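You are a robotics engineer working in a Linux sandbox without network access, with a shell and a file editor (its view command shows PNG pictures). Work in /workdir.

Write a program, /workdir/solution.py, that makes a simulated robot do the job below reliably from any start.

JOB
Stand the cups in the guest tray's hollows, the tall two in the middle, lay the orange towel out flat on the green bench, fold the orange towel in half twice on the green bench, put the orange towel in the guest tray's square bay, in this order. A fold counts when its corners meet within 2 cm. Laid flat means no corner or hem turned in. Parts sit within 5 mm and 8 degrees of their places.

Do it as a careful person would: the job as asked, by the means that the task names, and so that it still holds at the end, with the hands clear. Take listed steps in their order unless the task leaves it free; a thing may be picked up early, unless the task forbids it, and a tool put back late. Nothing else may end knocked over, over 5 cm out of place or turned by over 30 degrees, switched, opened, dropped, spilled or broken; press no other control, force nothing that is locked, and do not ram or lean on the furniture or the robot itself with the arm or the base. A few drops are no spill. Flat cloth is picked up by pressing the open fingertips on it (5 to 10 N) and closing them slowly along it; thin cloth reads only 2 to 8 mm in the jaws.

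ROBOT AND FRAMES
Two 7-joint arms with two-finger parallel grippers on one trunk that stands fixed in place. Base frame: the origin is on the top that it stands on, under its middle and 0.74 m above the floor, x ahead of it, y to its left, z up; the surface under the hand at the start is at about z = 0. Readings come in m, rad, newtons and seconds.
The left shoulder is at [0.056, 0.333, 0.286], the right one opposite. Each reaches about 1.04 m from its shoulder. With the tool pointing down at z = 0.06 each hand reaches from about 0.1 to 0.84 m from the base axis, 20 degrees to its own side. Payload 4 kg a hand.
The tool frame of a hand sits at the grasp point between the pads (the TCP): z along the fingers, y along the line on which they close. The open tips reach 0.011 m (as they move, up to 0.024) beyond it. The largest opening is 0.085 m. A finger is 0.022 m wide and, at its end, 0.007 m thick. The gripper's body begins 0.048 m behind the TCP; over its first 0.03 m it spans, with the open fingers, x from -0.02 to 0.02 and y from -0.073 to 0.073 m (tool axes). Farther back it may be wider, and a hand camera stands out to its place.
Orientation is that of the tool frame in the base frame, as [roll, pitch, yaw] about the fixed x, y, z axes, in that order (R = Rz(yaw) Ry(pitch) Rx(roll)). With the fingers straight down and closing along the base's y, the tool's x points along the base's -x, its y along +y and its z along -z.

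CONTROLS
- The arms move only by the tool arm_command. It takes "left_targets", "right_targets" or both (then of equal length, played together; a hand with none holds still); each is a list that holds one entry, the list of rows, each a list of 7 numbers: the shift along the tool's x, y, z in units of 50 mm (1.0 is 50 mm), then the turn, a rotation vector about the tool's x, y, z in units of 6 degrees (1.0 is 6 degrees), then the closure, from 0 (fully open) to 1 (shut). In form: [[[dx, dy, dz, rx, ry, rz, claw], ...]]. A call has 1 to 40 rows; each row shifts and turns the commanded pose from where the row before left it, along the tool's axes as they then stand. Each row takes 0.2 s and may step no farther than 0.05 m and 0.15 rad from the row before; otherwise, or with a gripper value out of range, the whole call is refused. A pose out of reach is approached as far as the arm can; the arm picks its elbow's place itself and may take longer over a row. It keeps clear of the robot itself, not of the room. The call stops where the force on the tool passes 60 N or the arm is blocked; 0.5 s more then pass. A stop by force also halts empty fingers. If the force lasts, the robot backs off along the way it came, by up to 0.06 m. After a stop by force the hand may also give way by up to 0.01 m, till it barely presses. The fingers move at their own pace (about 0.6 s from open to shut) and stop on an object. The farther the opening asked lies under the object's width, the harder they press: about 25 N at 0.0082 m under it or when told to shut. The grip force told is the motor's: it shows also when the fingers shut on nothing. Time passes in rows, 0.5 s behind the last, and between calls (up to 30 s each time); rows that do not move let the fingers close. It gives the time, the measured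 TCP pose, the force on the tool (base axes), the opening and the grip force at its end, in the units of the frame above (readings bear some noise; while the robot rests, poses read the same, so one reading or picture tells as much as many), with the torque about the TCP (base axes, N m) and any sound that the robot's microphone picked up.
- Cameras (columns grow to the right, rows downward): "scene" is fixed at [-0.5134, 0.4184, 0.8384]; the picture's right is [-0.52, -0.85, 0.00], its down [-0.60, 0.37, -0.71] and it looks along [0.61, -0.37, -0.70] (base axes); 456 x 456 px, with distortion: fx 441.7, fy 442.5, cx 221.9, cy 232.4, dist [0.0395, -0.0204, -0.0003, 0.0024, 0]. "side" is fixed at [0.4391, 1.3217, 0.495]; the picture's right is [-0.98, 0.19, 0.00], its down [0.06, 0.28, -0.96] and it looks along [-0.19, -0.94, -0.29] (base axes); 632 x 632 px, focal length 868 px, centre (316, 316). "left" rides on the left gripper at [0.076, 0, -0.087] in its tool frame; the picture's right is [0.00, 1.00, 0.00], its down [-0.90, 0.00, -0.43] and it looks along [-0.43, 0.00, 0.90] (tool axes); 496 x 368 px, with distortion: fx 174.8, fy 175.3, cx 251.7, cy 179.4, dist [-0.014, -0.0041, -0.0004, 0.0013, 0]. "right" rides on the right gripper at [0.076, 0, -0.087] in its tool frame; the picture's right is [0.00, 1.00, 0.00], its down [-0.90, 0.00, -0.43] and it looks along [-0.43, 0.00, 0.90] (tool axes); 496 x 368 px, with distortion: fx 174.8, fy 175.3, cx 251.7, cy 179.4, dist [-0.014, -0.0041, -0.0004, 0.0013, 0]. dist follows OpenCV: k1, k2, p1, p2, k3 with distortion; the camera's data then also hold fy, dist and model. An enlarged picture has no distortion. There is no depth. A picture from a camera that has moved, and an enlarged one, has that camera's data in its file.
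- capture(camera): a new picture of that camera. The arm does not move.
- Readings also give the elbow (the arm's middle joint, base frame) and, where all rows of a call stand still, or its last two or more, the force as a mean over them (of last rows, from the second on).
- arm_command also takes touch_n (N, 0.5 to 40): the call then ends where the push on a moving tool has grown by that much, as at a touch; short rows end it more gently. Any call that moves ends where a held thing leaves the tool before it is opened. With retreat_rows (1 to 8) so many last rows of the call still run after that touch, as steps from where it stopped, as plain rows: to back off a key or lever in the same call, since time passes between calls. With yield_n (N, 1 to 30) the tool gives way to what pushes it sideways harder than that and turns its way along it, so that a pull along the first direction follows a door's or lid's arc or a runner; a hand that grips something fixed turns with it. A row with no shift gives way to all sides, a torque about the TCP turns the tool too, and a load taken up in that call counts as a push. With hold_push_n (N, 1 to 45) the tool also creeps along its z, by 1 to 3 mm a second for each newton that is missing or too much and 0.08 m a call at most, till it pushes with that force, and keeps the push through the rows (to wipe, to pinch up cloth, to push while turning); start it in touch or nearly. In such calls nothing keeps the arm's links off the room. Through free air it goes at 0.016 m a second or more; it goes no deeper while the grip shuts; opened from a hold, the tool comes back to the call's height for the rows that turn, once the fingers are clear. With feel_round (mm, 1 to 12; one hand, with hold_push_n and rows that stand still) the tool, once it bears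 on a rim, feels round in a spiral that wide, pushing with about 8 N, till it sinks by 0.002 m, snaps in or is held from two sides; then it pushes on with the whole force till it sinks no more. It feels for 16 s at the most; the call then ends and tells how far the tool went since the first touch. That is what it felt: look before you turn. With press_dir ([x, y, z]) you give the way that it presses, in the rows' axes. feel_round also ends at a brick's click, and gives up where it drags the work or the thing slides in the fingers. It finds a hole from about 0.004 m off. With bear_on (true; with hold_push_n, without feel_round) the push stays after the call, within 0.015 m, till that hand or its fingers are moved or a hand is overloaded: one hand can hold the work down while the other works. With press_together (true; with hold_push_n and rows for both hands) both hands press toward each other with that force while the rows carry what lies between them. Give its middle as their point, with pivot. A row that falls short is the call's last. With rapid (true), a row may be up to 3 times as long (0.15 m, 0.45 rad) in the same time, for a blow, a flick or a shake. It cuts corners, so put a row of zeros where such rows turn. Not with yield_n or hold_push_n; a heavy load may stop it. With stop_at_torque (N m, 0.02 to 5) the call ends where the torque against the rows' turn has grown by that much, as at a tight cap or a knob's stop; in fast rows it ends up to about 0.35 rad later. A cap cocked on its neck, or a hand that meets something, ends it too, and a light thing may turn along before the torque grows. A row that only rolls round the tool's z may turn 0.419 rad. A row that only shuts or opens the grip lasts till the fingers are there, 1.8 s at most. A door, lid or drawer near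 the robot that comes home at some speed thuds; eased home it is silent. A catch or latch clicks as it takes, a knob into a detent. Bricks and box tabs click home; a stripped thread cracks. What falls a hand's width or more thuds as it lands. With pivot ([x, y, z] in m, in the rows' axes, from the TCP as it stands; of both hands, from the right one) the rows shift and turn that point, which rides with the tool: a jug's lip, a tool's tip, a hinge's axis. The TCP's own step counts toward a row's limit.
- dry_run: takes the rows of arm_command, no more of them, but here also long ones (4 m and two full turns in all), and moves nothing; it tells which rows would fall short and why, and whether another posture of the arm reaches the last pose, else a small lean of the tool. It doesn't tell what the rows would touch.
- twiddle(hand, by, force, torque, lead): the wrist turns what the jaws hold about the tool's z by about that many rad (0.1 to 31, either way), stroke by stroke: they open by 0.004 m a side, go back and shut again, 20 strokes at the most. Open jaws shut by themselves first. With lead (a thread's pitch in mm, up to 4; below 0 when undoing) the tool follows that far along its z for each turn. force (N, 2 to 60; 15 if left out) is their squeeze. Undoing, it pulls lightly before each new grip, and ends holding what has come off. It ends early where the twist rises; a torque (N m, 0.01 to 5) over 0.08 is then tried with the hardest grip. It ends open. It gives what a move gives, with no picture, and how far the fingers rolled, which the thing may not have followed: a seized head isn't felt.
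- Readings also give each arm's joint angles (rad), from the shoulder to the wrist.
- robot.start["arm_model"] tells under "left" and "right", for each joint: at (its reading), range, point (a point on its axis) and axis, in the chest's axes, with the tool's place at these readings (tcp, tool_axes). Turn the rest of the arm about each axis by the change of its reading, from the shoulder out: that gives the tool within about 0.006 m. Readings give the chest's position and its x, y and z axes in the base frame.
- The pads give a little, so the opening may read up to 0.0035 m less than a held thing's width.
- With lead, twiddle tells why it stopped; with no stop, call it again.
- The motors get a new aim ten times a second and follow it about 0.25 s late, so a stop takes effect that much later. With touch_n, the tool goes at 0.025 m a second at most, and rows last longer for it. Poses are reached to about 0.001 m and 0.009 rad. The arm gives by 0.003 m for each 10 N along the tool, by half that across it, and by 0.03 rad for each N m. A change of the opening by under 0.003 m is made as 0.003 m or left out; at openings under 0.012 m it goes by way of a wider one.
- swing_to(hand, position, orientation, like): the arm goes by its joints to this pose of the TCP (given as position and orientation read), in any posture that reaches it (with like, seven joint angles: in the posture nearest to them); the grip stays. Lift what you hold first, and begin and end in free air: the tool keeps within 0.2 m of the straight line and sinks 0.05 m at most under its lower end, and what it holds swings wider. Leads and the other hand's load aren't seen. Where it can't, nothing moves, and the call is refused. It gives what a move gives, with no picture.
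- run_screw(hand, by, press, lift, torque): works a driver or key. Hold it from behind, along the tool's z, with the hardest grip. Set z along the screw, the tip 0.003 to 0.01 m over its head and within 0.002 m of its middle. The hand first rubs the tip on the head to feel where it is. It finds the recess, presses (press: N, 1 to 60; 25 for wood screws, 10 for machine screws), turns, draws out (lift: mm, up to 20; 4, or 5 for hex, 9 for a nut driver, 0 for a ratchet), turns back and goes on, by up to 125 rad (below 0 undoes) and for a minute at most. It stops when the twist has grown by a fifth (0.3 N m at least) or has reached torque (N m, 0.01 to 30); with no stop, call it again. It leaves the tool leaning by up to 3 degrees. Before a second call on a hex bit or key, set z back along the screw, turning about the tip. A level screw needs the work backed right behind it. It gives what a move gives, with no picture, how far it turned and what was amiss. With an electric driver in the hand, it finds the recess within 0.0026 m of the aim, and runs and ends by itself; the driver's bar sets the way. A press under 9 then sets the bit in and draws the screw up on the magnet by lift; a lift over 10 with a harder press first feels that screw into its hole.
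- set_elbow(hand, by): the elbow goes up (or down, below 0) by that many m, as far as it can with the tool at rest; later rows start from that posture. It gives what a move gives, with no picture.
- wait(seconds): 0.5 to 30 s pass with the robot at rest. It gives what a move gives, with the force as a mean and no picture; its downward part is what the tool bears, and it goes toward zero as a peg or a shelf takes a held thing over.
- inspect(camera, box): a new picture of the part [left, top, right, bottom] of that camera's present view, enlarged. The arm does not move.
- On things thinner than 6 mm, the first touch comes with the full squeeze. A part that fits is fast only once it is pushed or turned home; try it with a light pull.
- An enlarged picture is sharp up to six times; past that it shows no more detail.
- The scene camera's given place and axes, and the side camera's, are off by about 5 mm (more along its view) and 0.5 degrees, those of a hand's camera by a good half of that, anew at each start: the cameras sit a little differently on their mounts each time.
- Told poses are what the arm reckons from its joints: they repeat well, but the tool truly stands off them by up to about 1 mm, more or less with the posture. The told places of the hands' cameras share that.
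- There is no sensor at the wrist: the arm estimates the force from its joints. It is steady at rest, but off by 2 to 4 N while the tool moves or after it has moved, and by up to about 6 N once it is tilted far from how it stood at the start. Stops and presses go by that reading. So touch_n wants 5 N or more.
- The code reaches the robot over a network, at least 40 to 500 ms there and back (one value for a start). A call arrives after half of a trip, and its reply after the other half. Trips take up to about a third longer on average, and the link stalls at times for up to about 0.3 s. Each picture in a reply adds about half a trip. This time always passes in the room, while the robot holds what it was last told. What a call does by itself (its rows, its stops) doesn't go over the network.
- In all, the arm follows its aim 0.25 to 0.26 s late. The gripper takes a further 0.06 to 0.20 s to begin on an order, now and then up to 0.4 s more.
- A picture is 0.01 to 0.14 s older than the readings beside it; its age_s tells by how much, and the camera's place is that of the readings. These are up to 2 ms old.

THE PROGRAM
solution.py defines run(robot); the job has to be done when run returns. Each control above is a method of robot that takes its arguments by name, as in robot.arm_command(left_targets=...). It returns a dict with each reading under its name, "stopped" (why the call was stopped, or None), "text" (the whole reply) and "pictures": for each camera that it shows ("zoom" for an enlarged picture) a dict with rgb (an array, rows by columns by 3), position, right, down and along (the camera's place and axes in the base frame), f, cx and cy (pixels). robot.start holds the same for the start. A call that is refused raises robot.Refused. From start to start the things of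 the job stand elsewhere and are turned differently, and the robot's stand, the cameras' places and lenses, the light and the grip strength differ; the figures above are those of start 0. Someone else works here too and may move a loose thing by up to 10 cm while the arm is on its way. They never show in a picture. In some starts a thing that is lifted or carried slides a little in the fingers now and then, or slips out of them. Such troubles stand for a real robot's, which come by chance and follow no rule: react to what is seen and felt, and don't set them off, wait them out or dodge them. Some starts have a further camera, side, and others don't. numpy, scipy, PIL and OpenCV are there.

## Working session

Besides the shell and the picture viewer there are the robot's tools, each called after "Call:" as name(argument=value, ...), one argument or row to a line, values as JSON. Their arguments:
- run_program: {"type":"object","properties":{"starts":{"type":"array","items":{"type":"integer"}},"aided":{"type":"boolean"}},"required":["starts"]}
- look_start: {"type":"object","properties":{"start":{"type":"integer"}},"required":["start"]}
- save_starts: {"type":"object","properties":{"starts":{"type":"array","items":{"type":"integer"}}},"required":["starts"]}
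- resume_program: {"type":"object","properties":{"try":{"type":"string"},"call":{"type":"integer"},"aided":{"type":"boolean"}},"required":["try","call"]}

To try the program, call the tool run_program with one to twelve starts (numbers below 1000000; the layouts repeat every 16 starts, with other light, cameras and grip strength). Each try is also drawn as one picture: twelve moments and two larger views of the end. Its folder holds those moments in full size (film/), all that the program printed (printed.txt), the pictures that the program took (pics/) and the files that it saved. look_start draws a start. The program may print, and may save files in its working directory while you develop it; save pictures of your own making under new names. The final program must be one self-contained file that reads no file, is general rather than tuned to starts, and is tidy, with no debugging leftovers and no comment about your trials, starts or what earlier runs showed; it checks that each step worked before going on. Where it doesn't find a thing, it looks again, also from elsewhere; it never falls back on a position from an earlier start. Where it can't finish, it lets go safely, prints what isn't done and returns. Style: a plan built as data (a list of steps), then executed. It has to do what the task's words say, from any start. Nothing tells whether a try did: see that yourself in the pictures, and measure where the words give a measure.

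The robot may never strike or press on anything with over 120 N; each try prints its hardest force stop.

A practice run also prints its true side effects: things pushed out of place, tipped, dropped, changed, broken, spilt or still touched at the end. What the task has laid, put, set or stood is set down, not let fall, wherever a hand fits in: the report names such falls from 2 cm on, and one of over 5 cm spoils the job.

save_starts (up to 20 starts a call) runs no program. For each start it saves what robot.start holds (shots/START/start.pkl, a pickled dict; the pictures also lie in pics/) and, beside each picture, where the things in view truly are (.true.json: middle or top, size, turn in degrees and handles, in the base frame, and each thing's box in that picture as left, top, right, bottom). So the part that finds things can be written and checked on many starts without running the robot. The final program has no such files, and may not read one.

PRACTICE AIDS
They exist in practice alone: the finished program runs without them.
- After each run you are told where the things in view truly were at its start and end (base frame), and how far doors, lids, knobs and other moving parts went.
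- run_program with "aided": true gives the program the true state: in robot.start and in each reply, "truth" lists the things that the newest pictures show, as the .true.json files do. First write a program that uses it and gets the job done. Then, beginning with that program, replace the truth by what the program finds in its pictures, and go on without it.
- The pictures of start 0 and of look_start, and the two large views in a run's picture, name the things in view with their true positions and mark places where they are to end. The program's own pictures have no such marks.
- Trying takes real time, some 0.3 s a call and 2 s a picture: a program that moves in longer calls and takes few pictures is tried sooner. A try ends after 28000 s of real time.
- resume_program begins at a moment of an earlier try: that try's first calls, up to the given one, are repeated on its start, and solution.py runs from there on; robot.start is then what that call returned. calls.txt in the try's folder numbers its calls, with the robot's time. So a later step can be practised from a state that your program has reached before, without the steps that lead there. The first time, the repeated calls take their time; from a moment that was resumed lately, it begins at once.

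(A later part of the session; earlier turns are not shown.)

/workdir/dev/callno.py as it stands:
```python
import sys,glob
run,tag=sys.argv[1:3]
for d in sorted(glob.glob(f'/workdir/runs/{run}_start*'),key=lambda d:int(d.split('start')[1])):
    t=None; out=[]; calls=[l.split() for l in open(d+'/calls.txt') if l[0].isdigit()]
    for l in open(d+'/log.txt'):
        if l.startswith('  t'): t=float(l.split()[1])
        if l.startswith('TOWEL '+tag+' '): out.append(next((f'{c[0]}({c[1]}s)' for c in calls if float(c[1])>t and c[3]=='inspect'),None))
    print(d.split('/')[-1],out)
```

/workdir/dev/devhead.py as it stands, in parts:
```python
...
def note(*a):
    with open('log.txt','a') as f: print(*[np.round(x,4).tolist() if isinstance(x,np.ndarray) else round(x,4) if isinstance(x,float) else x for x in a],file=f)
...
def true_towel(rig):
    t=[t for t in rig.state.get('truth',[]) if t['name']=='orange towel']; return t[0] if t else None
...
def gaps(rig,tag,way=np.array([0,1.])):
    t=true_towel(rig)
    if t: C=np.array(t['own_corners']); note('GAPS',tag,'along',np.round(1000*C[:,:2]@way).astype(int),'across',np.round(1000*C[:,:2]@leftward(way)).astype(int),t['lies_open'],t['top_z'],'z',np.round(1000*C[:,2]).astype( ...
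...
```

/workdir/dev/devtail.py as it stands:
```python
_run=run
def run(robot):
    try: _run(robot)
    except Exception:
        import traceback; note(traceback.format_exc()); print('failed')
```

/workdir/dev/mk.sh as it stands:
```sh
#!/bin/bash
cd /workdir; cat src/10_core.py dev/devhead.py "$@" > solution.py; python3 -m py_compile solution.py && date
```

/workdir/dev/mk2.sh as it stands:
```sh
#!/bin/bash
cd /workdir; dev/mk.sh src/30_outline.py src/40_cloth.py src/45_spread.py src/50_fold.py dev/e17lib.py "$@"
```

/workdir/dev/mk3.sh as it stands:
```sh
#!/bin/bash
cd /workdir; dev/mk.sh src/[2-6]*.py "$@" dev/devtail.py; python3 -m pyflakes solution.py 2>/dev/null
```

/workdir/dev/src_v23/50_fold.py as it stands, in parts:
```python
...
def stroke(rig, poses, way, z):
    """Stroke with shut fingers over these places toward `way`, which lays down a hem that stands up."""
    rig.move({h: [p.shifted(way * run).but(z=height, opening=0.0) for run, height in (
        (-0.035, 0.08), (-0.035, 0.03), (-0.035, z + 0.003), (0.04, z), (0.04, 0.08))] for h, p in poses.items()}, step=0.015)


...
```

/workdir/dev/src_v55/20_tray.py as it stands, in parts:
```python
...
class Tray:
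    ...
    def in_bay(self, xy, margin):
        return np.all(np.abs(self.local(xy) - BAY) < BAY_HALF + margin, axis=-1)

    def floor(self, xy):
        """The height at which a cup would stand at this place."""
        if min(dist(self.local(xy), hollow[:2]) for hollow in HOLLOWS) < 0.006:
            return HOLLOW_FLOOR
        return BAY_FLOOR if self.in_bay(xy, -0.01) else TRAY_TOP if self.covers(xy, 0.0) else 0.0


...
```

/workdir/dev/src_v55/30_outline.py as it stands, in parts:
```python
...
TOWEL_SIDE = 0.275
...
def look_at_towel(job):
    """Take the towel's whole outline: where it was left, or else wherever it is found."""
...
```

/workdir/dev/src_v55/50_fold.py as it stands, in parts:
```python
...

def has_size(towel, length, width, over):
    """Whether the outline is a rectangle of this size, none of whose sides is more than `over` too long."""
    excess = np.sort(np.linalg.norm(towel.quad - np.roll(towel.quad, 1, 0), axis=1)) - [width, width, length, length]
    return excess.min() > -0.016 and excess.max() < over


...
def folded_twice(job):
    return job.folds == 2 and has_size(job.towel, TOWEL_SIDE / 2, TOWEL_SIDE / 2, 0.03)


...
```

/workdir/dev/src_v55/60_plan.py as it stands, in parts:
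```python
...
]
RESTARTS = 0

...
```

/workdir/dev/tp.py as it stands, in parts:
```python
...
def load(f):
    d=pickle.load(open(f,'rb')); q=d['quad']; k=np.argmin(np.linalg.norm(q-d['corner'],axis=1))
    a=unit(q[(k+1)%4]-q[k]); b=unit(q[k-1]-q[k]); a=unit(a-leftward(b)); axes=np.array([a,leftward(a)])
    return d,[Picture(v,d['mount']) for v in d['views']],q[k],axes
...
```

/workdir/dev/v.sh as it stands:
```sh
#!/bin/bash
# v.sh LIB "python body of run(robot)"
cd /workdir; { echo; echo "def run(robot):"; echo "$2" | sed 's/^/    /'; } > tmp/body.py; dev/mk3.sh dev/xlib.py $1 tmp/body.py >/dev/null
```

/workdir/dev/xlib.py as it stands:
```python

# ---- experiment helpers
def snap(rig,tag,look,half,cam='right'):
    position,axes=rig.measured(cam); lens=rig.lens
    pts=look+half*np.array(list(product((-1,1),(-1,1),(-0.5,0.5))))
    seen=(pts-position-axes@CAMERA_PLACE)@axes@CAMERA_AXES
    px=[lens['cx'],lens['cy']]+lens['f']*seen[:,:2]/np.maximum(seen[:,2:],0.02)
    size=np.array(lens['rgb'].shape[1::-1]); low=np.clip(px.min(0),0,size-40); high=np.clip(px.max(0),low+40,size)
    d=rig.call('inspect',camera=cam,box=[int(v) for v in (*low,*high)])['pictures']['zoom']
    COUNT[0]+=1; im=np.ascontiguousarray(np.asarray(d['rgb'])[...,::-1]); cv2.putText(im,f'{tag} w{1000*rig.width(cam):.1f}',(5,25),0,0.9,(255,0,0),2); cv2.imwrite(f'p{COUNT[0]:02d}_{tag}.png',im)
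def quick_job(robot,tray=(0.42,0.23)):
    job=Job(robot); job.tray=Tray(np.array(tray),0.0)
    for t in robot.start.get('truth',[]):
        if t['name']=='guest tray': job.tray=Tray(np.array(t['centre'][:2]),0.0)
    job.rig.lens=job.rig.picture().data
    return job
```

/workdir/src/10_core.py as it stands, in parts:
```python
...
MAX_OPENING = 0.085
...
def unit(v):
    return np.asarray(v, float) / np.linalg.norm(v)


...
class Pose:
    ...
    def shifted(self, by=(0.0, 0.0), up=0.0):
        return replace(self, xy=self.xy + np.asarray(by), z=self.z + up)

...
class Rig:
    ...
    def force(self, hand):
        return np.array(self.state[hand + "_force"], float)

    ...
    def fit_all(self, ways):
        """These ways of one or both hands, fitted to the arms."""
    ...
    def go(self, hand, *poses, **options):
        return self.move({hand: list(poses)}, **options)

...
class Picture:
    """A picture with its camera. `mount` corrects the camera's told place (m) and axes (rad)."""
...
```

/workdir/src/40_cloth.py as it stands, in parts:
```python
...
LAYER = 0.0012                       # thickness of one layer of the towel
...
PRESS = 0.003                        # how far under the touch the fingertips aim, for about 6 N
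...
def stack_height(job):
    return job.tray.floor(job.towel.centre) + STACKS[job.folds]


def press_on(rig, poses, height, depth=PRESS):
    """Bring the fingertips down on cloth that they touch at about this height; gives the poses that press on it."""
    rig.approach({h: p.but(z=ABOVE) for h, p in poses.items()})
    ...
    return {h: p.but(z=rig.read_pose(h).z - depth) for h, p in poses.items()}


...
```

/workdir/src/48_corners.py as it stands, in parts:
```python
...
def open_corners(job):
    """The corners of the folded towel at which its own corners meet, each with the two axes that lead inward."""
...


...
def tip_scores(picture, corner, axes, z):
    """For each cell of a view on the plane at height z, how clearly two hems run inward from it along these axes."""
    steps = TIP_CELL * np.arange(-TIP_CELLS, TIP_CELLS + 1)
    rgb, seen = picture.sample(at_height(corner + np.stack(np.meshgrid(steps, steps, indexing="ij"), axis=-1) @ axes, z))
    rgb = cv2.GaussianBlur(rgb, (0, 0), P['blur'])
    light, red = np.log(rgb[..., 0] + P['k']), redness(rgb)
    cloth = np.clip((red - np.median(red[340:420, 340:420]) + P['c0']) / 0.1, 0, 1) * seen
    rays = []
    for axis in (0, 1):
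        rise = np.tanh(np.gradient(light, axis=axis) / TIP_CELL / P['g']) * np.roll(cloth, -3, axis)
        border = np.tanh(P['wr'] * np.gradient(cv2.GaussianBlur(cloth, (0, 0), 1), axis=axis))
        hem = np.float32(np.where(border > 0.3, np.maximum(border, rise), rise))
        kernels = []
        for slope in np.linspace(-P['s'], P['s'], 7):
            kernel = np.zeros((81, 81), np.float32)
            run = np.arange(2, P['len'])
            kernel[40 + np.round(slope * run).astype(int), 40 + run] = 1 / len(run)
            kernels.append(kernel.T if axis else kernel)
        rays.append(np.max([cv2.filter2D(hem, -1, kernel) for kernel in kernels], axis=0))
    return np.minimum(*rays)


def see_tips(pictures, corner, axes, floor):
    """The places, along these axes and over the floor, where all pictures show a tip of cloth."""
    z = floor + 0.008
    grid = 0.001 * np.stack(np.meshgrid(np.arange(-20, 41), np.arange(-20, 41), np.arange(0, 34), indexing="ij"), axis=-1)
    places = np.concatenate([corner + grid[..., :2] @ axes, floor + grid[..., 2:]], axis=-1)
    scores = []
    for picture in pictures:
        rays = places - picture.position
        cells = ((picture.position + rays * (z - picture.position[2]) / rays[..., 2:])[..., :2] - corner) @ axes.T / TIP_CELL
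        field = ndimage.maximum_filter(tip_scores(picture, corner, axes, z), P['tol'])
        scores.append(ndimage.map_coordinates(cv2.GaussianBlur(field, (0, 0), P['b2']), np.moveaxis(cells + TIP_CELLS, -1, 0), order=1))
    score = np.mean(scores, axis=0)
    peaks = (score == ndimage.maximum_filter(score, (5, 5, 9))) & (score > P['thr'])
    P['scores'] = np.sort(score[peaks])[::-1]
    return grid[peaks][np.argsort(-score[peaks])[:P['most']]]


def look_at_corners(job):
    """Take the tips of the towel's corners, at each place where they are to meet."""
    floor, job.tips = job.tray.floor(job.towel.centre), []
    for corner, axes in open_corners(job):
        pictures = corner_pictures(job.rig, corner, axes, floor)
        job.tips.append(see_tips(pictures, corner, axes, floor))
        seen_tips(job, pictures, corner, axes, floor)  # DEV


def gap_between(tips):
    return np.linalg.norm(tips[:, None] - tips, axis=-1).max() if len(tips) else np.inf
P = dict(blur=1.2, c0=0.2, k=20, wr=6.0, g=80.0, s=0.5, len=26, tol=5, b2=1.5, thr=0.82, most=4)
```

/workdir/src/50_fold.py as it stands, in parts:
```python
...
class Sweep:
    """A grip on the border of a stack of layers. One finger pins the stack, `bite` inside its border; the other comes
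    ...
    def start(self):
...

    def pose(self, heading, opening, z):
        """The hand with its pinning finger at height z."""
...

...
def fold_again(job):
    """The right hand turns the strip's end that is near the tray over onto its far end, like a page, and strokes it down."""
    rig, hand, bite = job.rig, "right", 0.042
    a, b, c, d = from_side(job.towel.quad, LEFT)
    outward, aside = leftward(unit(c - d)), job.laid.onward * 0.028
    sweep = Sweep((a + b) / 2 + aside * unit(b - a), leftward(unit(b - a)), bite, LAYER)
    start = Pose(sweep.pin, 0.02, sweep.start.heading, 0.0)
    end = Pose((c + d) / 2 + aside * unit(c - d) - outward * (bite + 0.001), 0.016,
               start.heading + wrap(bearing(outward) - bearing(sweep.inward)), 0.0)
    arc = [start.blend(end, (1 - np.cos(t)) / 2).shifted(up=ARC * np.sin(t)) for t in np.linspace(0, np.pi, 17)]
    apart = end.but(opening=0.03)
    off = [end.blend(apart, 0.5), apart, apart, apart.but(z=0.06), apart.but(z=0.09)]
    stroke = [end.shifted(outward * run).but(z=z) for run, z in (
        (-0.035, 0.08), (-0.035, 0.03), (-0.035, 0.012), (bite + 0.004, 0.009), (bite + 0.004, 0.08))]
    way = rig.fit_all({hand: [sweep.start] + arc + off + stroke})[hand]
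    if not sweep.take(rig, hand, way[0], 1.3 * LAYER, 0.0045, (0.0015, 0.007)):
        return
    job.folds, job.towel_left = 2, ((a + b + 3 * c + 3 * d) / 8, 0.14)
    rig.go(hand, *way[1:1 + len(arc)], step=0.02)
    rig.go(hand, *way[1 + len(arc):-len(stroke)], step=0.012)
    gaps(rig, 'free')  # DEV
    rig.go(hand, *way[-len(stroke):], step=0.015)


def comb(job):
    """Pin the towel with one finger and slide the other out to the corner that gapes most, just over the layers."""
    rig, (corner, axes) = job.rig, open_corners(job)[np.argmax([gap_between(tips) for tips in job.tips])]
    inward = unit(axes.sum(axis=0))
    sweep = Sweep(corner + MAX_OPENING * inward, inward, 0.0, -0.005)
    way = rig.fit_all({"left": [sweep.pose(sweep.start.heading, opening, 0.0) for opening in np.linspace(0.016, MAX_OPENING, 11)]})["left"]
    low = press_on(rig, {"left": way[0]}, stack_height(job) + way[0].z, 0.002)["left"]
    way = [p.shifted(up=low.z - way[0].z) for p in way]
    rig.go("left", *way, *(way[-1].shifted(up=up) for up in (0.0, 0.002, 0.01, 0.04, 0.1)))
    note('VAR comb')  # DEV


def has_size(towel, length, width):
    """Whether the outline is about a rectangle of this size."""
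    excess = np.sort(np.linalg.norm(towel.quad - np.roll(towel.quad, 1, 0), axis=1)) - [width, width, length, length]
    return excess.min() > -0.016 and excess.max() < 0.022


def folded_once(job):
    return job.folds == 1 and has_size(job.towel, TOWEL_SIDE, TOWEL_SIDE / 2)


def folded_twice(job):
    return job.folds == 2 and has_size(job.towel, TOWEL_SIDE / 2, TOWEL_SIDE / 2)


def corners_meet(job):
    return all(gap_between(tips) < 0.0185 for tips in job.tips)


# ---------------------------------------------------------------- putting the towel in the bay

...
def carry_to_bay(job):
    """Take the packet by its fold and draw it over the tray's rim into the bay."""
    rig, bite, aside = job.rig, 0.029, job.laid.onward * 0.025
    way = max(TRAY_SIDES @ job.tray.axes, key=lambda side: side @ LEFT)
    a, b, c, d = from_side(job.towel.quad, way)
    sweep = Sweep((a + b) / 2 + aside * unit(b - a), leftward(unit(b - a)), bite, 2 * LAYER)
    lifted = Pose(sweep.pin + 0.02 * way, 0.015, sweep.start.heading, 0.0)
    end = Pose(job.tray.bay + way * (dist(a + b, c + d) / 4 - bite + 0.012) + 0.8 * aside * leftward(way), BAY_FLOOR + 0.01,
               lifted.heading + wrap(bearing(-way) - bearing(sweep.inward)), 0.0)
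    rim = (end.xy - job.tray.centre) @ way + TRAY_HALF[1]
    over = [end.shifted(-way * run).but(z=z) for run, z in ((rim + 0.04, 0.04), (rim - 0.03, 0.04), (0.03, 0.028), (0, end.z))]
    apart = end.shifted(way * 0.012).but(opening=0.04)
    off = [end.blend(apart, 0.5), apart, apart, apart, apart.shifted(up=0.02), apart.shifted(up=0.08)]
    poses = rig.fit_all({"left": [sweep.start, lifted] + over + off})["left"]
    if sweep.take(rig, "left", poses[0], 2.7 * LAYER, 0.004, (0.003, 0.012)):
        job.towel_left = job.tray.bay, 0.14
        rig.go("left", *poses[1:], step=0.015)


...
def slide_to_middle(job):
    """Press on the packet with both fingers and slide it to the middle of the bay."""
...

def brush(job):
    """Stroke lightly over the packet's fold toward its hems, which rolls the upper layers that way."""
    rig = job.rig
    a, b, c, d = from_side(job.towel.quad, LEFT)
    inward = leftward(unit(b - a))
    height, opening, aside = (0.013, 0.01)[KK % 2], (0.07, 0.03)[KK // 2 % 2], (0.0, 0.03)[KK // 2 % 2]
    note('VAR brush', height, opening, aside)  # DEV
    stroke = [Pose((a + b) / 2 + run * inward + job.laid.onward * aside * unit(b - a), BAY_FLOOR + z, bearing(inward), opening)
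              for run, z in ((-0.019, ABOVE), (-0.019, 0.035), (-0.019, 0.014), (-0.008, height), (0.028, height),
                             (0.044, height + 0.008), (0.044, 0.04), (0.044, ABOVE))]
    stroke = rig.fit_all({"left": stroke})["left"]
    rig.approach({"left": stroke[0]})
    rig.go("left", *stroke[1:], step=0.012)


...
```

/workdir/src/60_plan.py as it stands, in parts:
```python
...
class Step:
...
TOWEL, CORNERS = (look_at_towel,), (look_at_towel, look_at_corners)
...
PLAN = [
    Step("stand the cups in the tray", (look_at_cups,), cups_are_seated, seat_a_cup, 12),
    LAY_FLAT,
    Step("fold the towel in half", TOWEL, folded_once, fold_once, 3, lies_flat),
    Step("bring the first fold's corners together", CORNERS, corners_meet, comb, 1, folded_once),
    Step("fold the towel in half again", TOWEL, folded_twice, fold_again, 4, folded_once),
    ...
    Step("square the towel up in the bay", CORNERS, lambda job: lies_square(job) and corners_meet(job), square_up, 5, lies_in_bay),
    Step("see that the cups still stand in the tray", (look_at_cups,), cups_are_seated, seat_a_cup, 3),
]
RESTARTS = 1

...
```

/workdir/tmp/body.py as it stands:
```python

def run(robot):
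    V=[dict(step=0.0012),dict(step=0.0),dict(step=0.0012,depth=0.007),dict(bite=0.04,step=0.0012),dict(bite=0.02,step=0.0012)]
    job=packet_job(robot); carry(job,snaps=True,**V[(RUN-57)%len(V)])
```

```bash
cd /workdir && python3 dev/callno.py 056 bay | grep -E "start(64|66|70|75|73)"; cat >> dev/x13.py <<'EOF'
def hem_state(job):
    C=np.array(true_towel(job.rig)['own_corners']); q=job.towel.quad
    corner,axes=open_corners(job)[0]
    L=(C[:,:2]-corner)@axes.T; top=C[:,2].argmax() if not hasattr(job,'top') else job.top; job.top=top
    return corner,axes,L[top,0],L[:,0].min()
def draw_top(job,step=-0.002,opening=0.05,depth=0.003,side=0.028,on=0.005,keep=0.005):
    rig=job.rig; corner,axes,top,low=hem_state(job); by=top-low-keep; floor=job.tray.floor(job.towel.centre)
    note('VAR draw',step,opening,depth,side,on,'by',by)
    sweep=Sweep(corner+np.array([low+on,side])@axes,-axes[0],0.0,step)
    way=rig.fit_all({'left':[sweep.pose(sweep.start.heading,o,0.0) for o in np.linspace(opening,opening-by,max(2,int(by/0.0035)+1))]})['left']
    lo=press_on(rig,{'left':way[0]},floor+0.0016+way[0].z,depth)['left']; note('TOUCH',lo.z+depth-way[0].z-floor,rig.force('left'))
    way=[p.shifted(up=lo.z-way[0].z) for p in way]
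    rig.go('left',*way,way[-1]); gaps(rig,'drawn')
    rig.go('left',*(way[-1].shifted(up=up) for up in (0.002,0.01,0.04,0.1))); gaps(rig,'free')
def jog(job,step=0.002,depth=0.002,side=0.028,inside=0.008,keep=0.005):
    rig=job.rig; corner,axes,top,low=hem_state(job); by=top-low-keep; floor=job.tray.floor(job.towel.centre)
    note('VAR jog',step,depth,side,inside,'by',by)
    sweep=Sweep(corner+np.array([low,side])@axes,axes[0],top-low+inside,step)
    way=rig.fit_all({'left':[sweep.pose(sweep.start.heading,o,0.0) for o in np.linspace(sweep.bite+0.008,sweep.bite-by,max(2,int((by+0.008)/0.0035)+1))]})['left']
    lo=press_on(rig,{'left':way[0]},floor+0.003+way[0].z,depth)['left']; note('TOUCH',lo.z+depth-way[0].z-floor,rig.force('left'))
    way=[p.shifted(up=lo.z-way[0].z) for p in way]
    rig.go('left',*way,way[-1]); gaps(rig,'jogged')
    rig.go('left',*(way[-1].shifted(up=up) for up in (0.002,0.01,0.04,0.1))); gaps(rig,'free')
def excess(job):
    look_at_towel(job); s=hem_state(job); return s[2]-s[3]
EOF
dev/v.sh dev/x13.py "job=packet_job(robot)
for f,k in ((draw_top,dict(step=-0.003)),(draw_top,dict(step=-0.0012)),(jog,{})):
    if excess(job)>0.011: f(job,**k)
excess(job); slide_to_middle(job); excess(job)"
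```

```text
056_start64 ['167(439.5s)', '179(464.3s)', '191(487.7s)', '205(512.6s)']
056_start66 ['156(417.0s)', '170(443.5s)', '182(468.3s)', '196(493.0s)']
056_start70 ['163(377.3s)', '177(404.0s)', '189(425.7s)', '201(447.4s)', '213(465.9s)', '225(488.6s)']
056_start73 ['174(425.4s)', '186(442.7s)']
056_start75 ['182(522.5s)', '194(548.8s)', '206(576.3s)', '220(604.7s)', '232(632.0s)', '244(659.2s)']
```

Call:
resume_program(
  try="056_start70",
  call=163,
  aided=true,
)

```text
start 70: the program ran to its end; ended at 426 s after 29 calls; force stops 0; side effects: none; picture: runs/062_start70/film.png
truly, at the start (base frame, m): low tasting cup middle [0.107, -0.014, 0.014], turned 161.0 degrees; tall aroma cup middle [0.186, 0.227, 0.025], turned 178.0 degrees; tall aroma cup middle [0.198, 0.129, 0.025], turned 159.0 degrees; low tasting cup middle [0.073, 0.232, 0.014], turned -43.0 degrees; orange towel middle [0.369, -0.172, 0.018], its own corners [[0.337, -0.09, 0.007], [0.342, -0.167, 0.001], [0.315, -0.268, 0.002], [0.453, -0.103, 0.011]], 24% lying open; green bench top [0.295, -0.195, 0.0], turned -90.0 degrees; guest tray's square bay top [0.402, 0.23, 0.006], turned -90.0 degrees; guest tray middle [0.37, 0.23, 0.009], turned -90.0 degrees; red tape gun middle [0.204, 0.552, 0.029], turned 5.0 degrees; leaflet middle [0.554, 0.775, 0.133], turned -90.0 degrees
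truly, at the end (base frame, m): low tasting cup middle [0.275, 0.316, 0.024], turned 166.0 degrees; tall aroma cup middle [0.275, 0.256, 0.035], turned 168.0 degrees; tall aroma cup middle [0.276, 0.202, 0.035], turned 151.0 degrees; low tasting cup middle [0.277, 0.141, 0.024], turned -33.0 degrees; orange towel middle [0.4, 0.232, 0.01], its own corners [[0.464, 0.175, 0.021], [0.465, 0.164, 0.007], [0.469, 0.162, 0.008], [0.463, 0.169, 0.011]], 25% lying open; green bench top [0.295, -0.195, 0.0], turned -90.0 degrees; guest tray's square bay top [0.402, 0.23, 0.006], turned -90.0 degrees; folded teal t-shirt middle [0.28, -0.61, 0.031], turned -89.0 degrees; folded teal t-shirt middle [0.29, -0.606, 0.01], turned -91.0 degrees; teal t-shirt middle [0.579, -0.624, 0.032], its own corners (two of the hem, then the upper outer ends) [[0.561, -0.685, 0.007], [0.555, -0.625, 0.006], [0.559, -0.542, 0.006], [0.612, -0.693, 0.006]], the middle of its top edge [0.599, -0.57, 0.011], 22% lying open; bamboo basket middle [0.57, -0.63, 0.03], turned -90.0 degrees; guest tray middle [0.37, 0.23, 0.009], turned -90.0 degrees
truly, parts that move: brown carton right top flap turns from 90 (shut) to 0 (open) degrees: -0 at the start, -0 to -0 on the way, -0 at the end; brown carton back top flap turns from 90 (shut) to 0 (open) degrees: 0 at the start, 0 to 0 on the way, 0 at the end; brown carton right wall turns from 90 (shut) to 0 (open) degrees: 2 at the start, 2 to 2 on the way, 2 at the end; brown carton back wall turns from 90 (shut) to 0 (open) degrees: 178 at the start, 178 to 178 on the way, 178 at the end
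```

```bash
cd /workdir; python3 dev/trk.py 062 | grep -v SIZE | cut -c1-150; grep -E "TOUCH|Error|GAPS|VAR" runs/062*/log.txt | cut -c1-150
```

```text
062_start70
GAPS bay along [186, 158, 158, 169] across [-468, -463, -465, -463] 0.26 0.029 z [19, 7, 9, 13]
GAPS bay along [186, 158, 158, 169] across [-468, -463, -465, -463] 0.26 0.029 z [19, 7, 9, 13]
VAR draw -0.003 0.05 0.003 0.028 0.005 by 0.023
TOUCH 0.0018 [0.6, -0.1, 4.8]
GAPS drawn along [182, 160, 160, 166] across [-464, -464, -467, -463] 0.26 0.035 z [35, 7, 8, 14]
GAPS free along [164, 152, 151, 158] across [-462, -461, -465, -460] 0.26 0.025 z [23, 7, 8, 12]
GAPS bay along [164, 152, 151, 158] across [-462, -461, -465, -460] 0.26 0.025 z [23, 7, 8, 12]
VAR draw -0.0012 0.05 0.003 0.028 0.005 by 0.0077
TOUCH 0.0026 [2.3, 2.2, 7.8]
GAPS drawn along [163, 154, 153, 158] across [-461, -462, -467, -462] 0.25 0.034 z [34, 7, 11, 14]
GAPS free along [154, 144, 142, 149] across [-458, -458, -462, -457] 0.26 0.024 z [23, 7, 8, 12]
GAPS bay along [154, 144, 142, 149] across [-458, -458, -462, -457] 0.26 0.024 z [23, 7, 8, 12]
VAR jog 0.002 0.002 0.028 0.008 by 0.0063
TOUCH 0.0043 [0.3, 0.1, 6.7]
GAPS jogged along [150, 143, 140, 148] across [-458, -458, -461, -457] 0.26 0.024 z [10, 7, 8, 9]
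GAPS free along [153, 143, 140, 148] across [-458, -458, -462, -457] 0.26 0.024 z [21, 7, 8, 11]
GAPS bay along [153, 143, 140, 148] across [-458, -458, -462, -457] 0.26 0.024 z [21, 7, 8, 11]
VAR slide
GAPS bay along [175, 164, 162, 169] across [-464, -465, -469, -463] 0.25 0.023 z [21, 7, 8, 11]
```

```bash
cd /workdir && cat dev/tp.py; cat src/20_tray.py | head -80
```

```text
"""tp.py glob [k=v ...]: tips against truth"""
import sys,pickle,glob,numpy as np,cv2,time
exec(open('/workdir/src/10_core.py').read())
P=dict(blur=1.2,c0=0.2,k=20,wr=6.0,g=80.0,s=0.5,len=26,tol=5,low=4,thr=0.4)
for a in sys.argv[2:]:
    k,v=a.split('='); P[k]=eval(v)
exec(open('/workdir/src/48_corners.py').read())
def load(f):
    d=pickle.load(open(f,'rb')); q=d['quad']; k=np.argmin(np.linalg.norm(q-d['corner'],axis=1))
    a=unit(q[(k+1)%4]-q[k]); b=unit(q[k-1]-q[k]); a=unit(a-leftward(b)); axes=np.array([a,leftward(a)])
    return d,[Picture(v,d['mount']) for v in d['views']],q[k],axes
if __name__=='__main__':
  rows=[]
  for f in sorted(glob.glob(sys.argv[1])):
    d,pics,corner,axes=load(f); C=np.array(d['truth']['own_corners']); C=C[np.argsort(C[:,2])]
    tips=see_tips(pics,corner,axes,d['z'])
    L=lambda p:np.round(1000*np.append((np.array(p[:2])-corner)@axes.T,p[2]-d['z'])).astype(int).tolist()
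    print(f[5:],[L(c) for c in C]); print('     ',' '.join(f'{s:.2f}{L(p)}' for s,p in tips[:8]).replace(', ',','))
    if P.get('draw'):
        row=[]
        for p in pics:
            steps = TIP_CELL * np.arange(-260, 261)
            rgb,_=p.sample(at_height(corner + np.stack(np.meshgrid(steps, steps, indexing="ij"), axis=-1) @ axes, d['z']+0.008))
            s=tip_scores(p,corner,axes,d['z']+0.008); im=rgb[...,::-1].copy(); im=np.clip(im+np.clip(s-0.3,0,1)[...,None]*[600,200,0],0,255).astype(np.uint8)
            row.append(im[150:400,150:400])
        rows.append(np.hstack(row))
  if rows:
    rows+= [rows[0]*0]*(len(rows)%2); cv2.imwrite('/workdir/tmp/m.png',np.vstack([np.hstack(rows[i:i+2]) for i in range(0,len(rows),2)]))

# ---------------------------------------------------------------- seeing the tray

TRAY_HALF = np.array([0.132, 0.122])
TRAY_SIDES = np.array([[1.0, 0], [0, 1], [-1, 0], [0, -1]])
TRAY_TOP, HOLLOW_FLOOR, BAY_FLOOR = 0.018, 0.01, 0.006
BAY, BAY_HALF = np.array([0.032, 0.0]), np.array([0.09, 0.11])
HOLLOWS = ((-0.094, -0.027, 0.0175), (-0.094, 0.027, 0.0175), (-0.094, -0.088, 0.0225), (-0.094, 0.088, 0.0225))  # x, y, radius


@dataclass(frozen=True)
class Tray:
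    """The tray, by its middle and the direction from its hollows to its bay."""
    centre: np.ndarray
    yaw: float

    @property
    def axes(self):
        return np.array([toward(self.yaw), leftward(toward(self.yaw))])

    @property
    def bay(self):
        return self.place(BAY)

    def place(self, local):
        return self.centre + np.asarray(local) @ self.axes

    def local(self, xy):
        return (xy - self.centre) @ self.axes.T

    def covers(self, xy, margin):
        return np.all(np.abs(self.local(xy)) < TRAY_HALF + margin, axis=-1)

    def in_bay(self, xy, margin):
        return np.all(np.abs(self.local(xy) - BAY) < BAY_HALF + margin, axis=-1)

    def floor(self, xy):
        """The height at which a cup would stand at this place."""
        if min(dist(self.local(xy), hollow[:2]) for hollow in HOLLOWS) < 0.006:
            return HOLLOW_FLOOR
        return BAY_FLOOR if self.in_bay(xy, -0.01) else TRAY_TOP if self.covers(xy, 0.0) else 0.0


def spot_tray(picture, centre):
    """The wooden rectangle of the tray's size on the green bench, roughly; or None."""
    view = TopView(picture, centre, 0.48, TRAY_TOP, 0.004)
    wood = view.seen & (view.red > 0.2) & (view.red < 0.46) & (view.yellow > 0.1)
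    offsets, best = view.cell * (np.stack(np.indices((101, 101)), axis=-1) - 50), (0.55, None)
    for yaw in np.radians(range(0, 180, 3)):
        covers = Tray(np.zeros(2), yaw).covers
        rim, round_it = covers(offsets, 0) & ~covers(offsets, -0.016), covers(offsets, 0.02) & ~covers(offsets, 0.004)
        score = cv2.filter2D(np.float32(wood), -1, np.float32(rim / rim.sum() - round_it / round_it.sum()), borderType=cv2.BORDER_CONSTANT)
        if score.max() > best[0]:
            best = score.max(), Tray(view.grid.reshape(-1, 2)[score.argmax()], yaw)
    return best[1]


def tray_border(picture, tray, search):
    """Where wood meets bench near the tray's sides in an enlarged picture, as rows of column, row, height and side."""
    rows, out = [], np.arange(-search - 0.004, search + 0.004, 0.0004)
    for side, (outward, half) in enumerate(zip(TRAY_SIDES, np.tile(TRAY_HALF, 2))):
        z = 0.0 if tray.local(picture.position[:2]) @ outward > half else TRAY_TOP
        along = np.linspace(-0.108, 0.108, 37)[:, None, None] * leftward(outward)
        points = at_height(tray.place(along + (half + out)[:, None] * outward), z)
        rgb, seen = picture.sample(points)
        red, yellow = (ndimage.gaussian_filter1d(tint(rgb), 2) for tint in (redness, yellowness))
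        fall = np.maximum(-np.gradient(red + yellow, axis=1), 1e-6)
        likely = (red[:, :-18] - red[:, 18:] > 0.24) & (yellow[:, :-18] - yellow[:, 18:] > 0.1) & seen[:, :-18] & seen[:, 18:]
        for i in np.flatnonzero(likely.sum(axis=1) > 4):
            k = 9 + np.argmax(fall[i, 9:-9] * likely[i])
            point = np.average(points[i, k - 6:k + 7], axis=0, weights=fall[i, k - 6:k + 7] ** 2)
            rows.append((*picture.project(point), z, side))
    return np.reshape(rows, (-1, 4))


def border_errors(picture, tray, border):
    sides = border[:, 3].astype(int)
    local = tray.local(picture.on_plane(border[:, :2], border[:, 2]))
    return np.sum(local * TRAY_SIDES[sides], axis=1) - TRAY_HALF[sides % 2]
```

```bash
cd /workdir && cp -r src dev/src_v56 && python3 - <<'EOF'
import re
p='src/48_corners.py'; s=open(p).read()
s=s.replace("""cv2.GaussianBlur(rgb, (0, 0), P['blur'])""","cv2.GaussianBlur(rgb, (0, 0), 1.2)").replace("P['k']","20").replace("P['c0']","0.2").replace("P['g']","80").replace("P['wr']","6").replace("-P['s'], P['s']","-0.5, 0.5").replace("P['len']","26").replace("P['tol']","5").replace("P['b2']","1.5")
a=s.index("    peaks = (score =="); b=s.index("def look_at_corners")
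s=s[:a]+'''    peaks = (score == ndimage.maximum_filter(score, (5, 5, 9))) & (score > 0.82)
    peaks[[0, -1]] = peaks[:, [0, -1]] = False
    LAST[:] = [(round(float(v), 2), np.round(1000 * g).astype(int).tolist()) for v, g in sorted(zip(score[peaks], grid[peaks]), key=lambda p: -p[0])]  # DEV
    tips = grid[peaks][np.argsort(-score[peaks])[:4]]
    return tips[np.argsort(tips[:, 2])]


'''+s[b:]
s=s[:s.index("def gap_between")]+'''def gap_between(tips):
    return np.linalg.norm(tips[:, None] - tips, axis=-1).max() if len(tips) else np.inf
LAST = []  # DEV
'''
open(p,'w').write(s)
open('dev/tp.py','w').write('''"""tp.py glob: tips against truth"""
import sys,pickle,glob,numpy as np,cv2,time
exec(open('/workdir/src/10_core.py').read())
exec(open('/workdir/src/48_corners.py').read())
for f in sorted(sum((glob.glob(g) for g in sys.argv[1:]),[])):
    d=pickle.load(open(f,'rb')); pics=[Picture(v,d['mount']) for v in d['views']]; corner,axes=d['corner'],d['axes']
    C=np.array(d['truth']['own_corners']); C=np.column_stack([(C[:,:2]-corner)@axes.T,C[:,2]-d['z']]); C=C[np.argsort(np.linalg.norm(C,axis=1))][:2*d['folds']]; C=C[np.argsort(C[:,2])]
    see_tips(pics,corner,axes,d['z'])
    out=[f'{s:.2f}{"" if np.linalg.norm((1000*C-g)*[1,1,0.5],axis=1).min()<3.5 else "G"+str(g)}' for s,g in LAST]
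    miss=[np.round(1000*c).astype(int).tolist() for c in C if not LAST or min(np.linalg.norm((1000*c-g)*[1,1,0.5]) for s,g in LAST)>3.5]
    print(f[5:-4],' '.join(out).replace(', ',','),'miss',str(miss).replace(', ',','),flush=True)
''')
EOF
time python3 dev/tp.py 'runs/056*/c*fold2.pkl' 'runs/056*/c*bay.pkl'
```

```text
056_start64/c24_fold2 1.00 0.99 miss [[2,3,1],[-3,2,8]]
056_start64/c27_bay 1.00 0.99 0.98 0.84 miss []
056_start64/c29_bay 1.00 0.99 0.97 0.92 miss []
056_start64/c31_bay 0.99 0.99 0.94 0.88 miss []
056_start64/c33_bay 0.99 0.99 0.95 0.83 miss []
056_start65/c26_fold2 0.99 0.99 0.84G[20,9,13] miss [[3,4,1],[11,15,22]]
056_start65/c28_fold2 1.00 0.99 0.96 miss [[4,4,1]]
056_start65/c30_bay 1.00 0.99 0.99 miss [[1,7,1]]
056_start65/c32_bay 1.00 0.99 0.99 miss [[-1,7,1]]
056_start65/c34_bay 0.99 0.88G[4,13,11] 0.82G[5,6,9] miss [[4,13,1],[4,8,2],[4,14,4]]
056_start66/c24_fold2 1.00 0.91 miss [[9,6,1]]
056_start66/c26_bay 1.00 0.98 0.98 miss [[3,9,1]]
056_start66/c28_bay 1.00 0.99 0.97 miss [[2,7,1]]
056_start66/c30_bay 1.00 0.98 0.97 miss [[2,7,1]]
056_start66/c32_bay 1.00 0.98 miss [[3,8,1],[7,5,5]]
056_start67/c24_fold2 1.00 0.99 0.99 miss [[4,5,1]]
056_start67/c26_fold2 0.99 0.99 0.99 miss [[3,3,1]]
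056_start67/c29_bay 1.00 0.99 0.98 miss [[4,7,1]]
056_start67/c31_bay 1.00 0.99 0.98 miss [[3,5,1]]
056_start68/c24_fold2 1.00 0.97 0.97 miss [[0,3,1]]
056_start69/c27_fold2 1.00 1.00 0.99 miss [[3,3,1]]
056_start69/c29_bay 0.99 0.99 0.98 miss [[1,7,1]]
056_start69/c31_bay 0.99 0.98 0.97 miss [[2,6,1]]
056_start70/c24_fold2 0.99 0.90 miss [[1,2,1]]
056_start70/c27_bay 1.00 0.98 0.95 miss []
056_start70/c29_bay 1.00 0.96 0.94 miss []
056_start70/c31_bay 1.00 0.96 0.92 miss []
056_start70/c33_bay 0.95 0.94 miss [[4,5,1],[4,2,3]]
056_start70/c35_bay 1.00 0.98 0.96 miss []
056_start70/c37_bay 1.00 0.97 0.94 miss []
056_start71/c24_fold2 1.00 0.99 0.99 0.89G[-3,-2,18] miss [[4,6,1]]
056_start71/c26_bay 1.00 1.00 0.85G[-1,2,17] miss [[3,4,1],[5,10,1]]
056_start71/c28_bay 1.00 1.00 0.86 0.83G[0,3,17] miss [[5,10,1]]
056_start71/c30_bay 1.00 1.00 0.97 0.86G[0,3,16] miss [[5,10,1]]
056_start71/c32_bay 1.00 1.00 0.98 miss [[4,10,1]]
056_start71/c34_bay 1.00 1.00 0.98 miss [[4,9,1]]
056_start72/c24_fold2 1.00 0.96 miss [[11,5,1],[3,9,3]]
056_start72/c26_bay 0.98 0.96 miss [[1,8,1],[4,6,6]]
056_start72/c28_bay 0.98 0.96 miss [[1,7,1],[5,5,5]]
056_start73/c26_fold2 1.00 0.92 0.85 miss []
056_start73/c29_bay 1.00 1.00 miss [[1,10,1],[3,8,3]]
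056_start73/c31_bay 1.00 1.00 miss [[1,9,1],[3,7,3]]
056_start74/c25_fold2 0.99 0.88 miss [[8,2,1],[4,0,2]]
056_start74/c27_bay 1.00 0.99 miss [[6,8,1],[5,6,3]]
056_start74/c29_bay 1.00 0.98 miss [[6,8,1],[5,5,3]]
056_start75/c24_fold2 1.00 0.99 0.95 miss [[3,5,1]]
056_start75/c29_bay 1.00 0.99 0.99 miss []
056_start75/c31_bay 1.00 1.00 1.00 miss []
056_start75/c33_bay 0.96 0.95G[26,6,4] miss [[9,9,1],[10,7,5],[10,11,23]]
056_start75/c35_bay 1.00 1.00 0.99 miss []
056_start75/c37_bay 1.00 1.00 0.99 miss []
056_start75/c39_bay 1.00 0.97G[27,5,5] miss [[10,8,1],[11,5,4],[10,10,21]]
056_start75/c59_fold2 1.00 0.90G[21,10,11] 0.86 miss [[17,14,20],[6,11,28]]
056_start75/c61_fold2 0.98 0.90G[29,3,8] 0.86 miss [[23,2,15],[5,33,26]]
real	0m39.344s
user	0m37.850s
sys	0m1.564s
```

```bash
cd /workdir && python3 - <<'EOF'
p='src/48_corners.py'; s=open(p).read()
s=s.replace("(score > 0.82)","(score > np.where(grid[..., 2] < 0.008, 0.82, 0.9))")
s=s.replace('''    tips = grid[peaks][np.argsort(-score[peaks])[:4]]
    return tips[np.argsort(tips[:, 2])]
''','''    tips = grid[peaks][np.argsort(-score[peaks])[:4]]
    return tips[np.argsort(tips[:, 2])]


def with_lowest(tips):
    """These tips, after that of the lowest layer, which the others mostly hide."""
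    if not len(tips):
        return np.zeros((1, 3))
    return np.vstack([[tips[0, 0] - max(tips[:, 0].min() - 0.004, 0), tips[0, 1], 0.0025], tips])
''')
s=s.replace("job.tips.append(see_tips(pictures, corner, axes, floor))","job.tips.append(with_lowest(see_tips(pictures, corner, axes, floor)))")
s=s[:s.index("def gap_between")]+'''def gap_between(tips):
    return np.linalg.norm(tips[:, None] - tips, axis=-1).max()


def gaps_at_corners(job):
    """How far the tips are apart at each place; without the top one in sight, that has no bound."""
    lowest_top = (0.0, 0.008)[job.folds - 1]
    return [gap_between(tips) if tips[-1, 2] > lowest_top else np.inf for tips in job.tips]


def corners_meet(job):
    return max(gaps_at_corners(job)) < 0.0185
LAST = []  # DEV
'''
open(p,'w').write(s)

p='src/50_fold.py'; s=open(p).read()
a=s.index("def comb(job):"); b=s.index("def has_size")
s=s[:a]+'''def stroke(rig, sweep, openings, height, depth):
    """With the pinning finger pressed on cloth at this height, move the other one through these openings."""
    way = rig.fit_all({"left": [sweep.pose(sweep.start.heading, opening, 0.0) for opening in openings]})["left"]
    low = press_on(rig, {"left": way[0]}, height + way[0].z, depth)["left"]
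    way = [p.shifted(up=low.z - way[0].z) for p in way]
    rig.go("left", *way, *(way[-1].shifted(up=up) for up in (0.0, 0.002, 0.01, 0.04, 0.1)))


def mend_corner(job):
    """At the corner that gapes most: where the top layer ends short, pin the lower ones and draw it toward their hems;
    else pin the towel and comb out over the corner, just above the layers."""
    worst = np.argmax(gaps_at_corners(job))
    (corner, axes), tips = open_corners(job)[worst], job.tips[worst]
    top, hem = tips[-1], tips[:2, 0].min()
    short = top[0] - hem
    if job.folds == 2 and short > 0.0105:
        inside, side, step = ((0.008, 0.014, -0.002), (0.016, 0.022, -0.003))[KK // 2 % 2]
        note('VAR draw', short, inside, side, step)  # DEV
        pin = corner + np.array([hem + 0.005, max(top[1], tips[0, 1]) + side]) @ axes
        openings = np.linspace(short + inside - 0.005, inside + 0.001, max(2, int((short - 0.006) / 0.0033) + 1))
        stroke(job.rig, Sweep(pin, -axes[0], 0.0, step), openings, job.tray.floor(corner) + 1.3 * LAYER, PRESS)
    else:
        note('VAR comb')  # DEV
        inward = unit(axes.sum(axis=0))
        stroke(job.rig, Sweep(corner + MAX_OPENING * inward, inward, 0.0, -0.005), np.linspace(0.016, MAX_OPENING, 11), stack_height(job), 0.002)


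'''+s[b:]
s=s.replace('''def has_size(towel, length, width):''','''def has_size(towel, length, width, over):''').replace("excess.max() < 0.022","excess.max() < over").replace("TOWEL_SIDE, TOWEL_SIDE / 2)","TOWEL_SIDE, TOWEL_SIDE / 2, 0.022)").replace("TOWEL_SIDE / 2, TOWEL_SIDE / 2)","TOWEL_SIDE / 2, TOWEL_SIDE / 2, 0.03)")
a=s.index("def corners_meet"); b=s.index("# ---------------------------------------------------------------- putting the towel")
s=s[:a]+s[b:]
s=s[:s.index("def brush")]+'''def mend_in_bay(job):
    """The same in the bay, where the packet first needs room from the rim."""
    mend_corner(job) if job.tray.in_bay(job.towel.line, -0.012).all() else slide_to_middle(job)
'''
s=s.replace("rig, bite, aside = job.rig, 0.029, job.laid.onward * 0.025","rig, bite, aside = job.rig, (0.029, 0.04)[KK % 2], job.laid.onward * 0.025")
s=s.replace("bite, 2 * LAYER)\n    lifted","bite, (2, 1)[KK % 2] * LAYER)\n    lifted").replace("(0.003, 0.012))","(0.0015, 0.014))")
s=s.replace("outward * (bite + 0.001), 0.016","outward * (bite - 0.002), 0.016")
s=s.replace("    stroke = [end.shifted(outward * run)","    down = [end.shifted(outward * run)").replace("arc + off + stroke}","arc + off + down}").replace("len(stroke)","len(down)")
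open(p,'w').write(s)

p='src/60_plan.py'; s=open(p).read()
a=s.index('''    Step("bring the first fold's'''); b=s.index('''    Step("see that the cups''')
s=s[:a]+'''    Step("bring the first fold's corners together", CORNERS, corners_meet, mend_corner, 1, folded_once),
    Step("fold the towel in half again", TOWEL, folded_twice, fold_again, 4, folded_once),
    Step("bring the second fold's corners together", CORNERS, corners_meet, mend_corner, 2, folded_twice),
    Step("put the towel in the tray's bay", (look_at_bay, look_at_towel), lies_in_bay, carry_to_bay, 4, waits_on_bench),
    Step("bring its corners together in the bay", CORNERS, corners_meet, mend_in_bay, 4, lies_in_bay),
    Step("slide the towel to the middle of the bay", TOWEL, lies_square, slide_to_middle, 3, lies_in_bay),
'''+s[b:]
s=s.replace("RESTARTS = 1","RESTARTS = 0")
open(p,'w').write(s)
EOF
grep -n "def look_at_cups" -A28 src/22_cups.py src/26_cupdo.py | head -60; sed -n 80,169p src/20_tray.py | grep -n "def " ; cat dev/fk9.py
```

```text
src/26_cupdo.py:23:def look_at_cups(job):
src/26_cupdo.py-24-    """Look till two cups of each kind are seen, and sort them into those in their hollows and the loose ones."""
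src/26_cupdo.py-25-    rig = job.rig
src/26_cupdo.py-26-    picture = look_at_tray(job, (-0.07, 0.0), 0.2)
src/26_cupdo.py-27-    found = sightings(picture, job.tray, job.tray.centre, 0.2)
src/26_cupdo.py-28-    job.seated = [seat for seat in seats(job.tray) if any(sits_in(cup, seat) for _, cup in found)]
src/26_cupdo.py-29-    keep(rig, 'row', picture)  # DEV
src/26_cupdo.py-30-    if len(job.seated) == len(HOLLOWS):
src/26_cupdo.py-31-        turn = rig.wrist_turn("left", rig.pose["left"])
src/26_cupdo.py-32-        picture = look_at_tray(job, (-0.07, 0.0), 0.18, turn + (2.5 if turn < np.pi else -2.5))
src/26_cupdo.py-33-        found = sightings(picture, job.tray, job.tray.centre, 0.2)
src/26_cupdo.py-34-        job.seated = [seat for seat in seats(job.tray) if any(sits_in(cup, seat) for _, cup in found)]
src/26_cupdo.py-35-        keep(rig, 'row', picture)  # DEV
src/26_cupdo.py-36-    for angle, out, turn in CUP_VANTAGES:
src/26_cupdo.py-37-        cups = [cup for _, cup in clearest(found) if all(dist(cup.xy, seat.xy) > 0.02 for seat in job.seated)]
src/26_cupdo.py-38-        missing = {kind: 2 - sum(seat.kind is kind for seat in job.seated) for kind in (TALL, LOW)}
src/26_cupdo.py-39-        job.loose = [cup for kind, count in missing.items() for cup in [c for c in cups if c.kind is kind][:count]]
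src/26_cupdo.py-40-        if len(job.seated + job.loose) == len(HOLLOWS):
src/26_cupdo.py-41-            note('SEEN', len(job.seated), [(round(s, 2), c.kind.name[0], np.round(c.xy, 4).tolist(), c.z) for s, c in clearest(found)]); things(rig, 'seen')  # DEV
src/26_cupdo.py-42-            return
src/26_cupdo.py-43-        spot = rig.shoulder["left"][:2] + out * toward(angle)
src/26_cupdo.py-44-        rig.look_from(spot, 0.22, turn)
src/26_cupdo.py-45-        picture = rig.close_up(square(spot, 0.2, 0.0))
src/26_cupdo.py-46-        found += sightings(picture, job.tray, spot, 0.3)
src/26_cupdo.py-47-        keep(rig, 'survey', picture)  # DEV
src/26_cupdo.py-48-    raise Trouble("not all four cups are seen standing")
src/26_cupdo.py-49-
src/26_cupdo.py-50-
src/26_cupdo.py-51-def cups_are_seated(job):
3:def fit_tray(shots, tray, mount, calibrate=False):
8:    def changed(steps):
12:    def errors(steps):
29:def hollows_show(picture, tray):
37:def find_tray(picture, rough, mount):
49:def tray_picture(rig, tray):
53:def search_tray(rig, vantages):
65:def measure_tray(job):
80:def look_at_tray(job, place, z, turn=None):
import sys,os,glob; sys.path[:0]=['/workdir','/workdir/dev']; os.chdir('/workdir/tmp')
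import solution as S,fake,numpy as np
S.see_tips=lambda *a:np.array([[0,0,0.001],[0.02,0,0.01]])
for k,on in ((10,-1),(0,1),(9,-1),(9,1),(6,1),(6,-1),(11,-1),(1,1),(3,-1)):
    open('log.txt','w').close(); S.KK=k
    V=lambda t:sorted(glob.glob(f'/workdir/runs/041_start{k}/v*_{t}.pkl'))
    tray={9:(0.37,0.38),6:(0.37,0.23),11:(0.42,0.28)}.get(k,(0.42,0.23))
    F=fake.Fake(k,[]); job=S.quick_job(F,tray)
    def see(tag,folds,spot):
        F.views=V(tag)[:1]*30; job.folds=folds; job.towel_left=spot,0.18; job.laid=S.Laid(job.work,on,False); S.look_at_towel(job)
    see('fold1',1,job.work); S.look_at_corners(job); S.comb(job); S.fold_again(job); job.folds=1; S.flatten(job)
    see('fold2',2,job.work-[0,0.07]); S.look_at_corners(job); S.comb(job); S.carry_to_bay(job); S.flatten(job)
    see('bay',2,job.tray.bay); S.look_at_corners(job); S.square_up(job); S.comb(job); S.slide_to_middle(job); S.flatten(job)
    L=open('log.txt').read().split('\n')
    print(k,on,[l.split()[2] for l in L if l.startswith('TIPS')],[ (l.count(''),) and [x for x in L[i+2].split('|')[1:3] if 'w0.031' in x or 'w0.004' in x][0][:28] for i,l in enumerate(L) if l.startswith('HANGOUT') and 0],[l for l in L if 'TROUB' in l],F.t)
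```

```bash
cd /workdir && cat > dev/nocups.py <<'EOF'

PLAN[0]=Step("tray",(look_at_bay,),lambda job:True,None,0); PLAN.pop()
EOF
sed -i 's/S.comb(job)/S.mend_corner(job)/g; s/S.square_up(job)/S.mend_in_bay(job)/; s/S.see_tips=lambda \*a:np.array(\[\[0,0,0.001\],\[0.02,0,0.01\]\])/S.see_tips=lambda *a:np.array([[0,0,0.001],[0.02*np.random.rand()+0.005,0,0.01]])/' dev/fk9.py
dev/mk3.sh dev/xlib.py; python3 dev/fk9.py; dev/mk3.sh dev/nocups.py
```

```text
10 -1 ['4', '4', '4', '4'] [] [] 209.00000000000014
0 1 ['4', '2', '4', '4'] [] [] 225.90000000000006
9 -1 ['4', '4', '4', '4'] [] [] 220.50000000000009
9 1 ['4', '4', '4', '4'] [] [] 232.20000000000013
6 1 ['4', '2', '4', '4'] [] [] 225.20000000000013
6 -1 ['4', '4', '4', '4'] [] [] 211.5000000000002
11 -1 ['4', '4', '4', '4'] [] [] 213.8000000000002
1 1 ['4', '2', '4', '4'] [] [] 228.90000000000015
3 -1 ['4', '4', '4', '4'] [] [] 219.10000000000016
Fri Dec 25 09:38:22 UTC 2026
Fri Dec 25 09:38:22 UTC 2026
```

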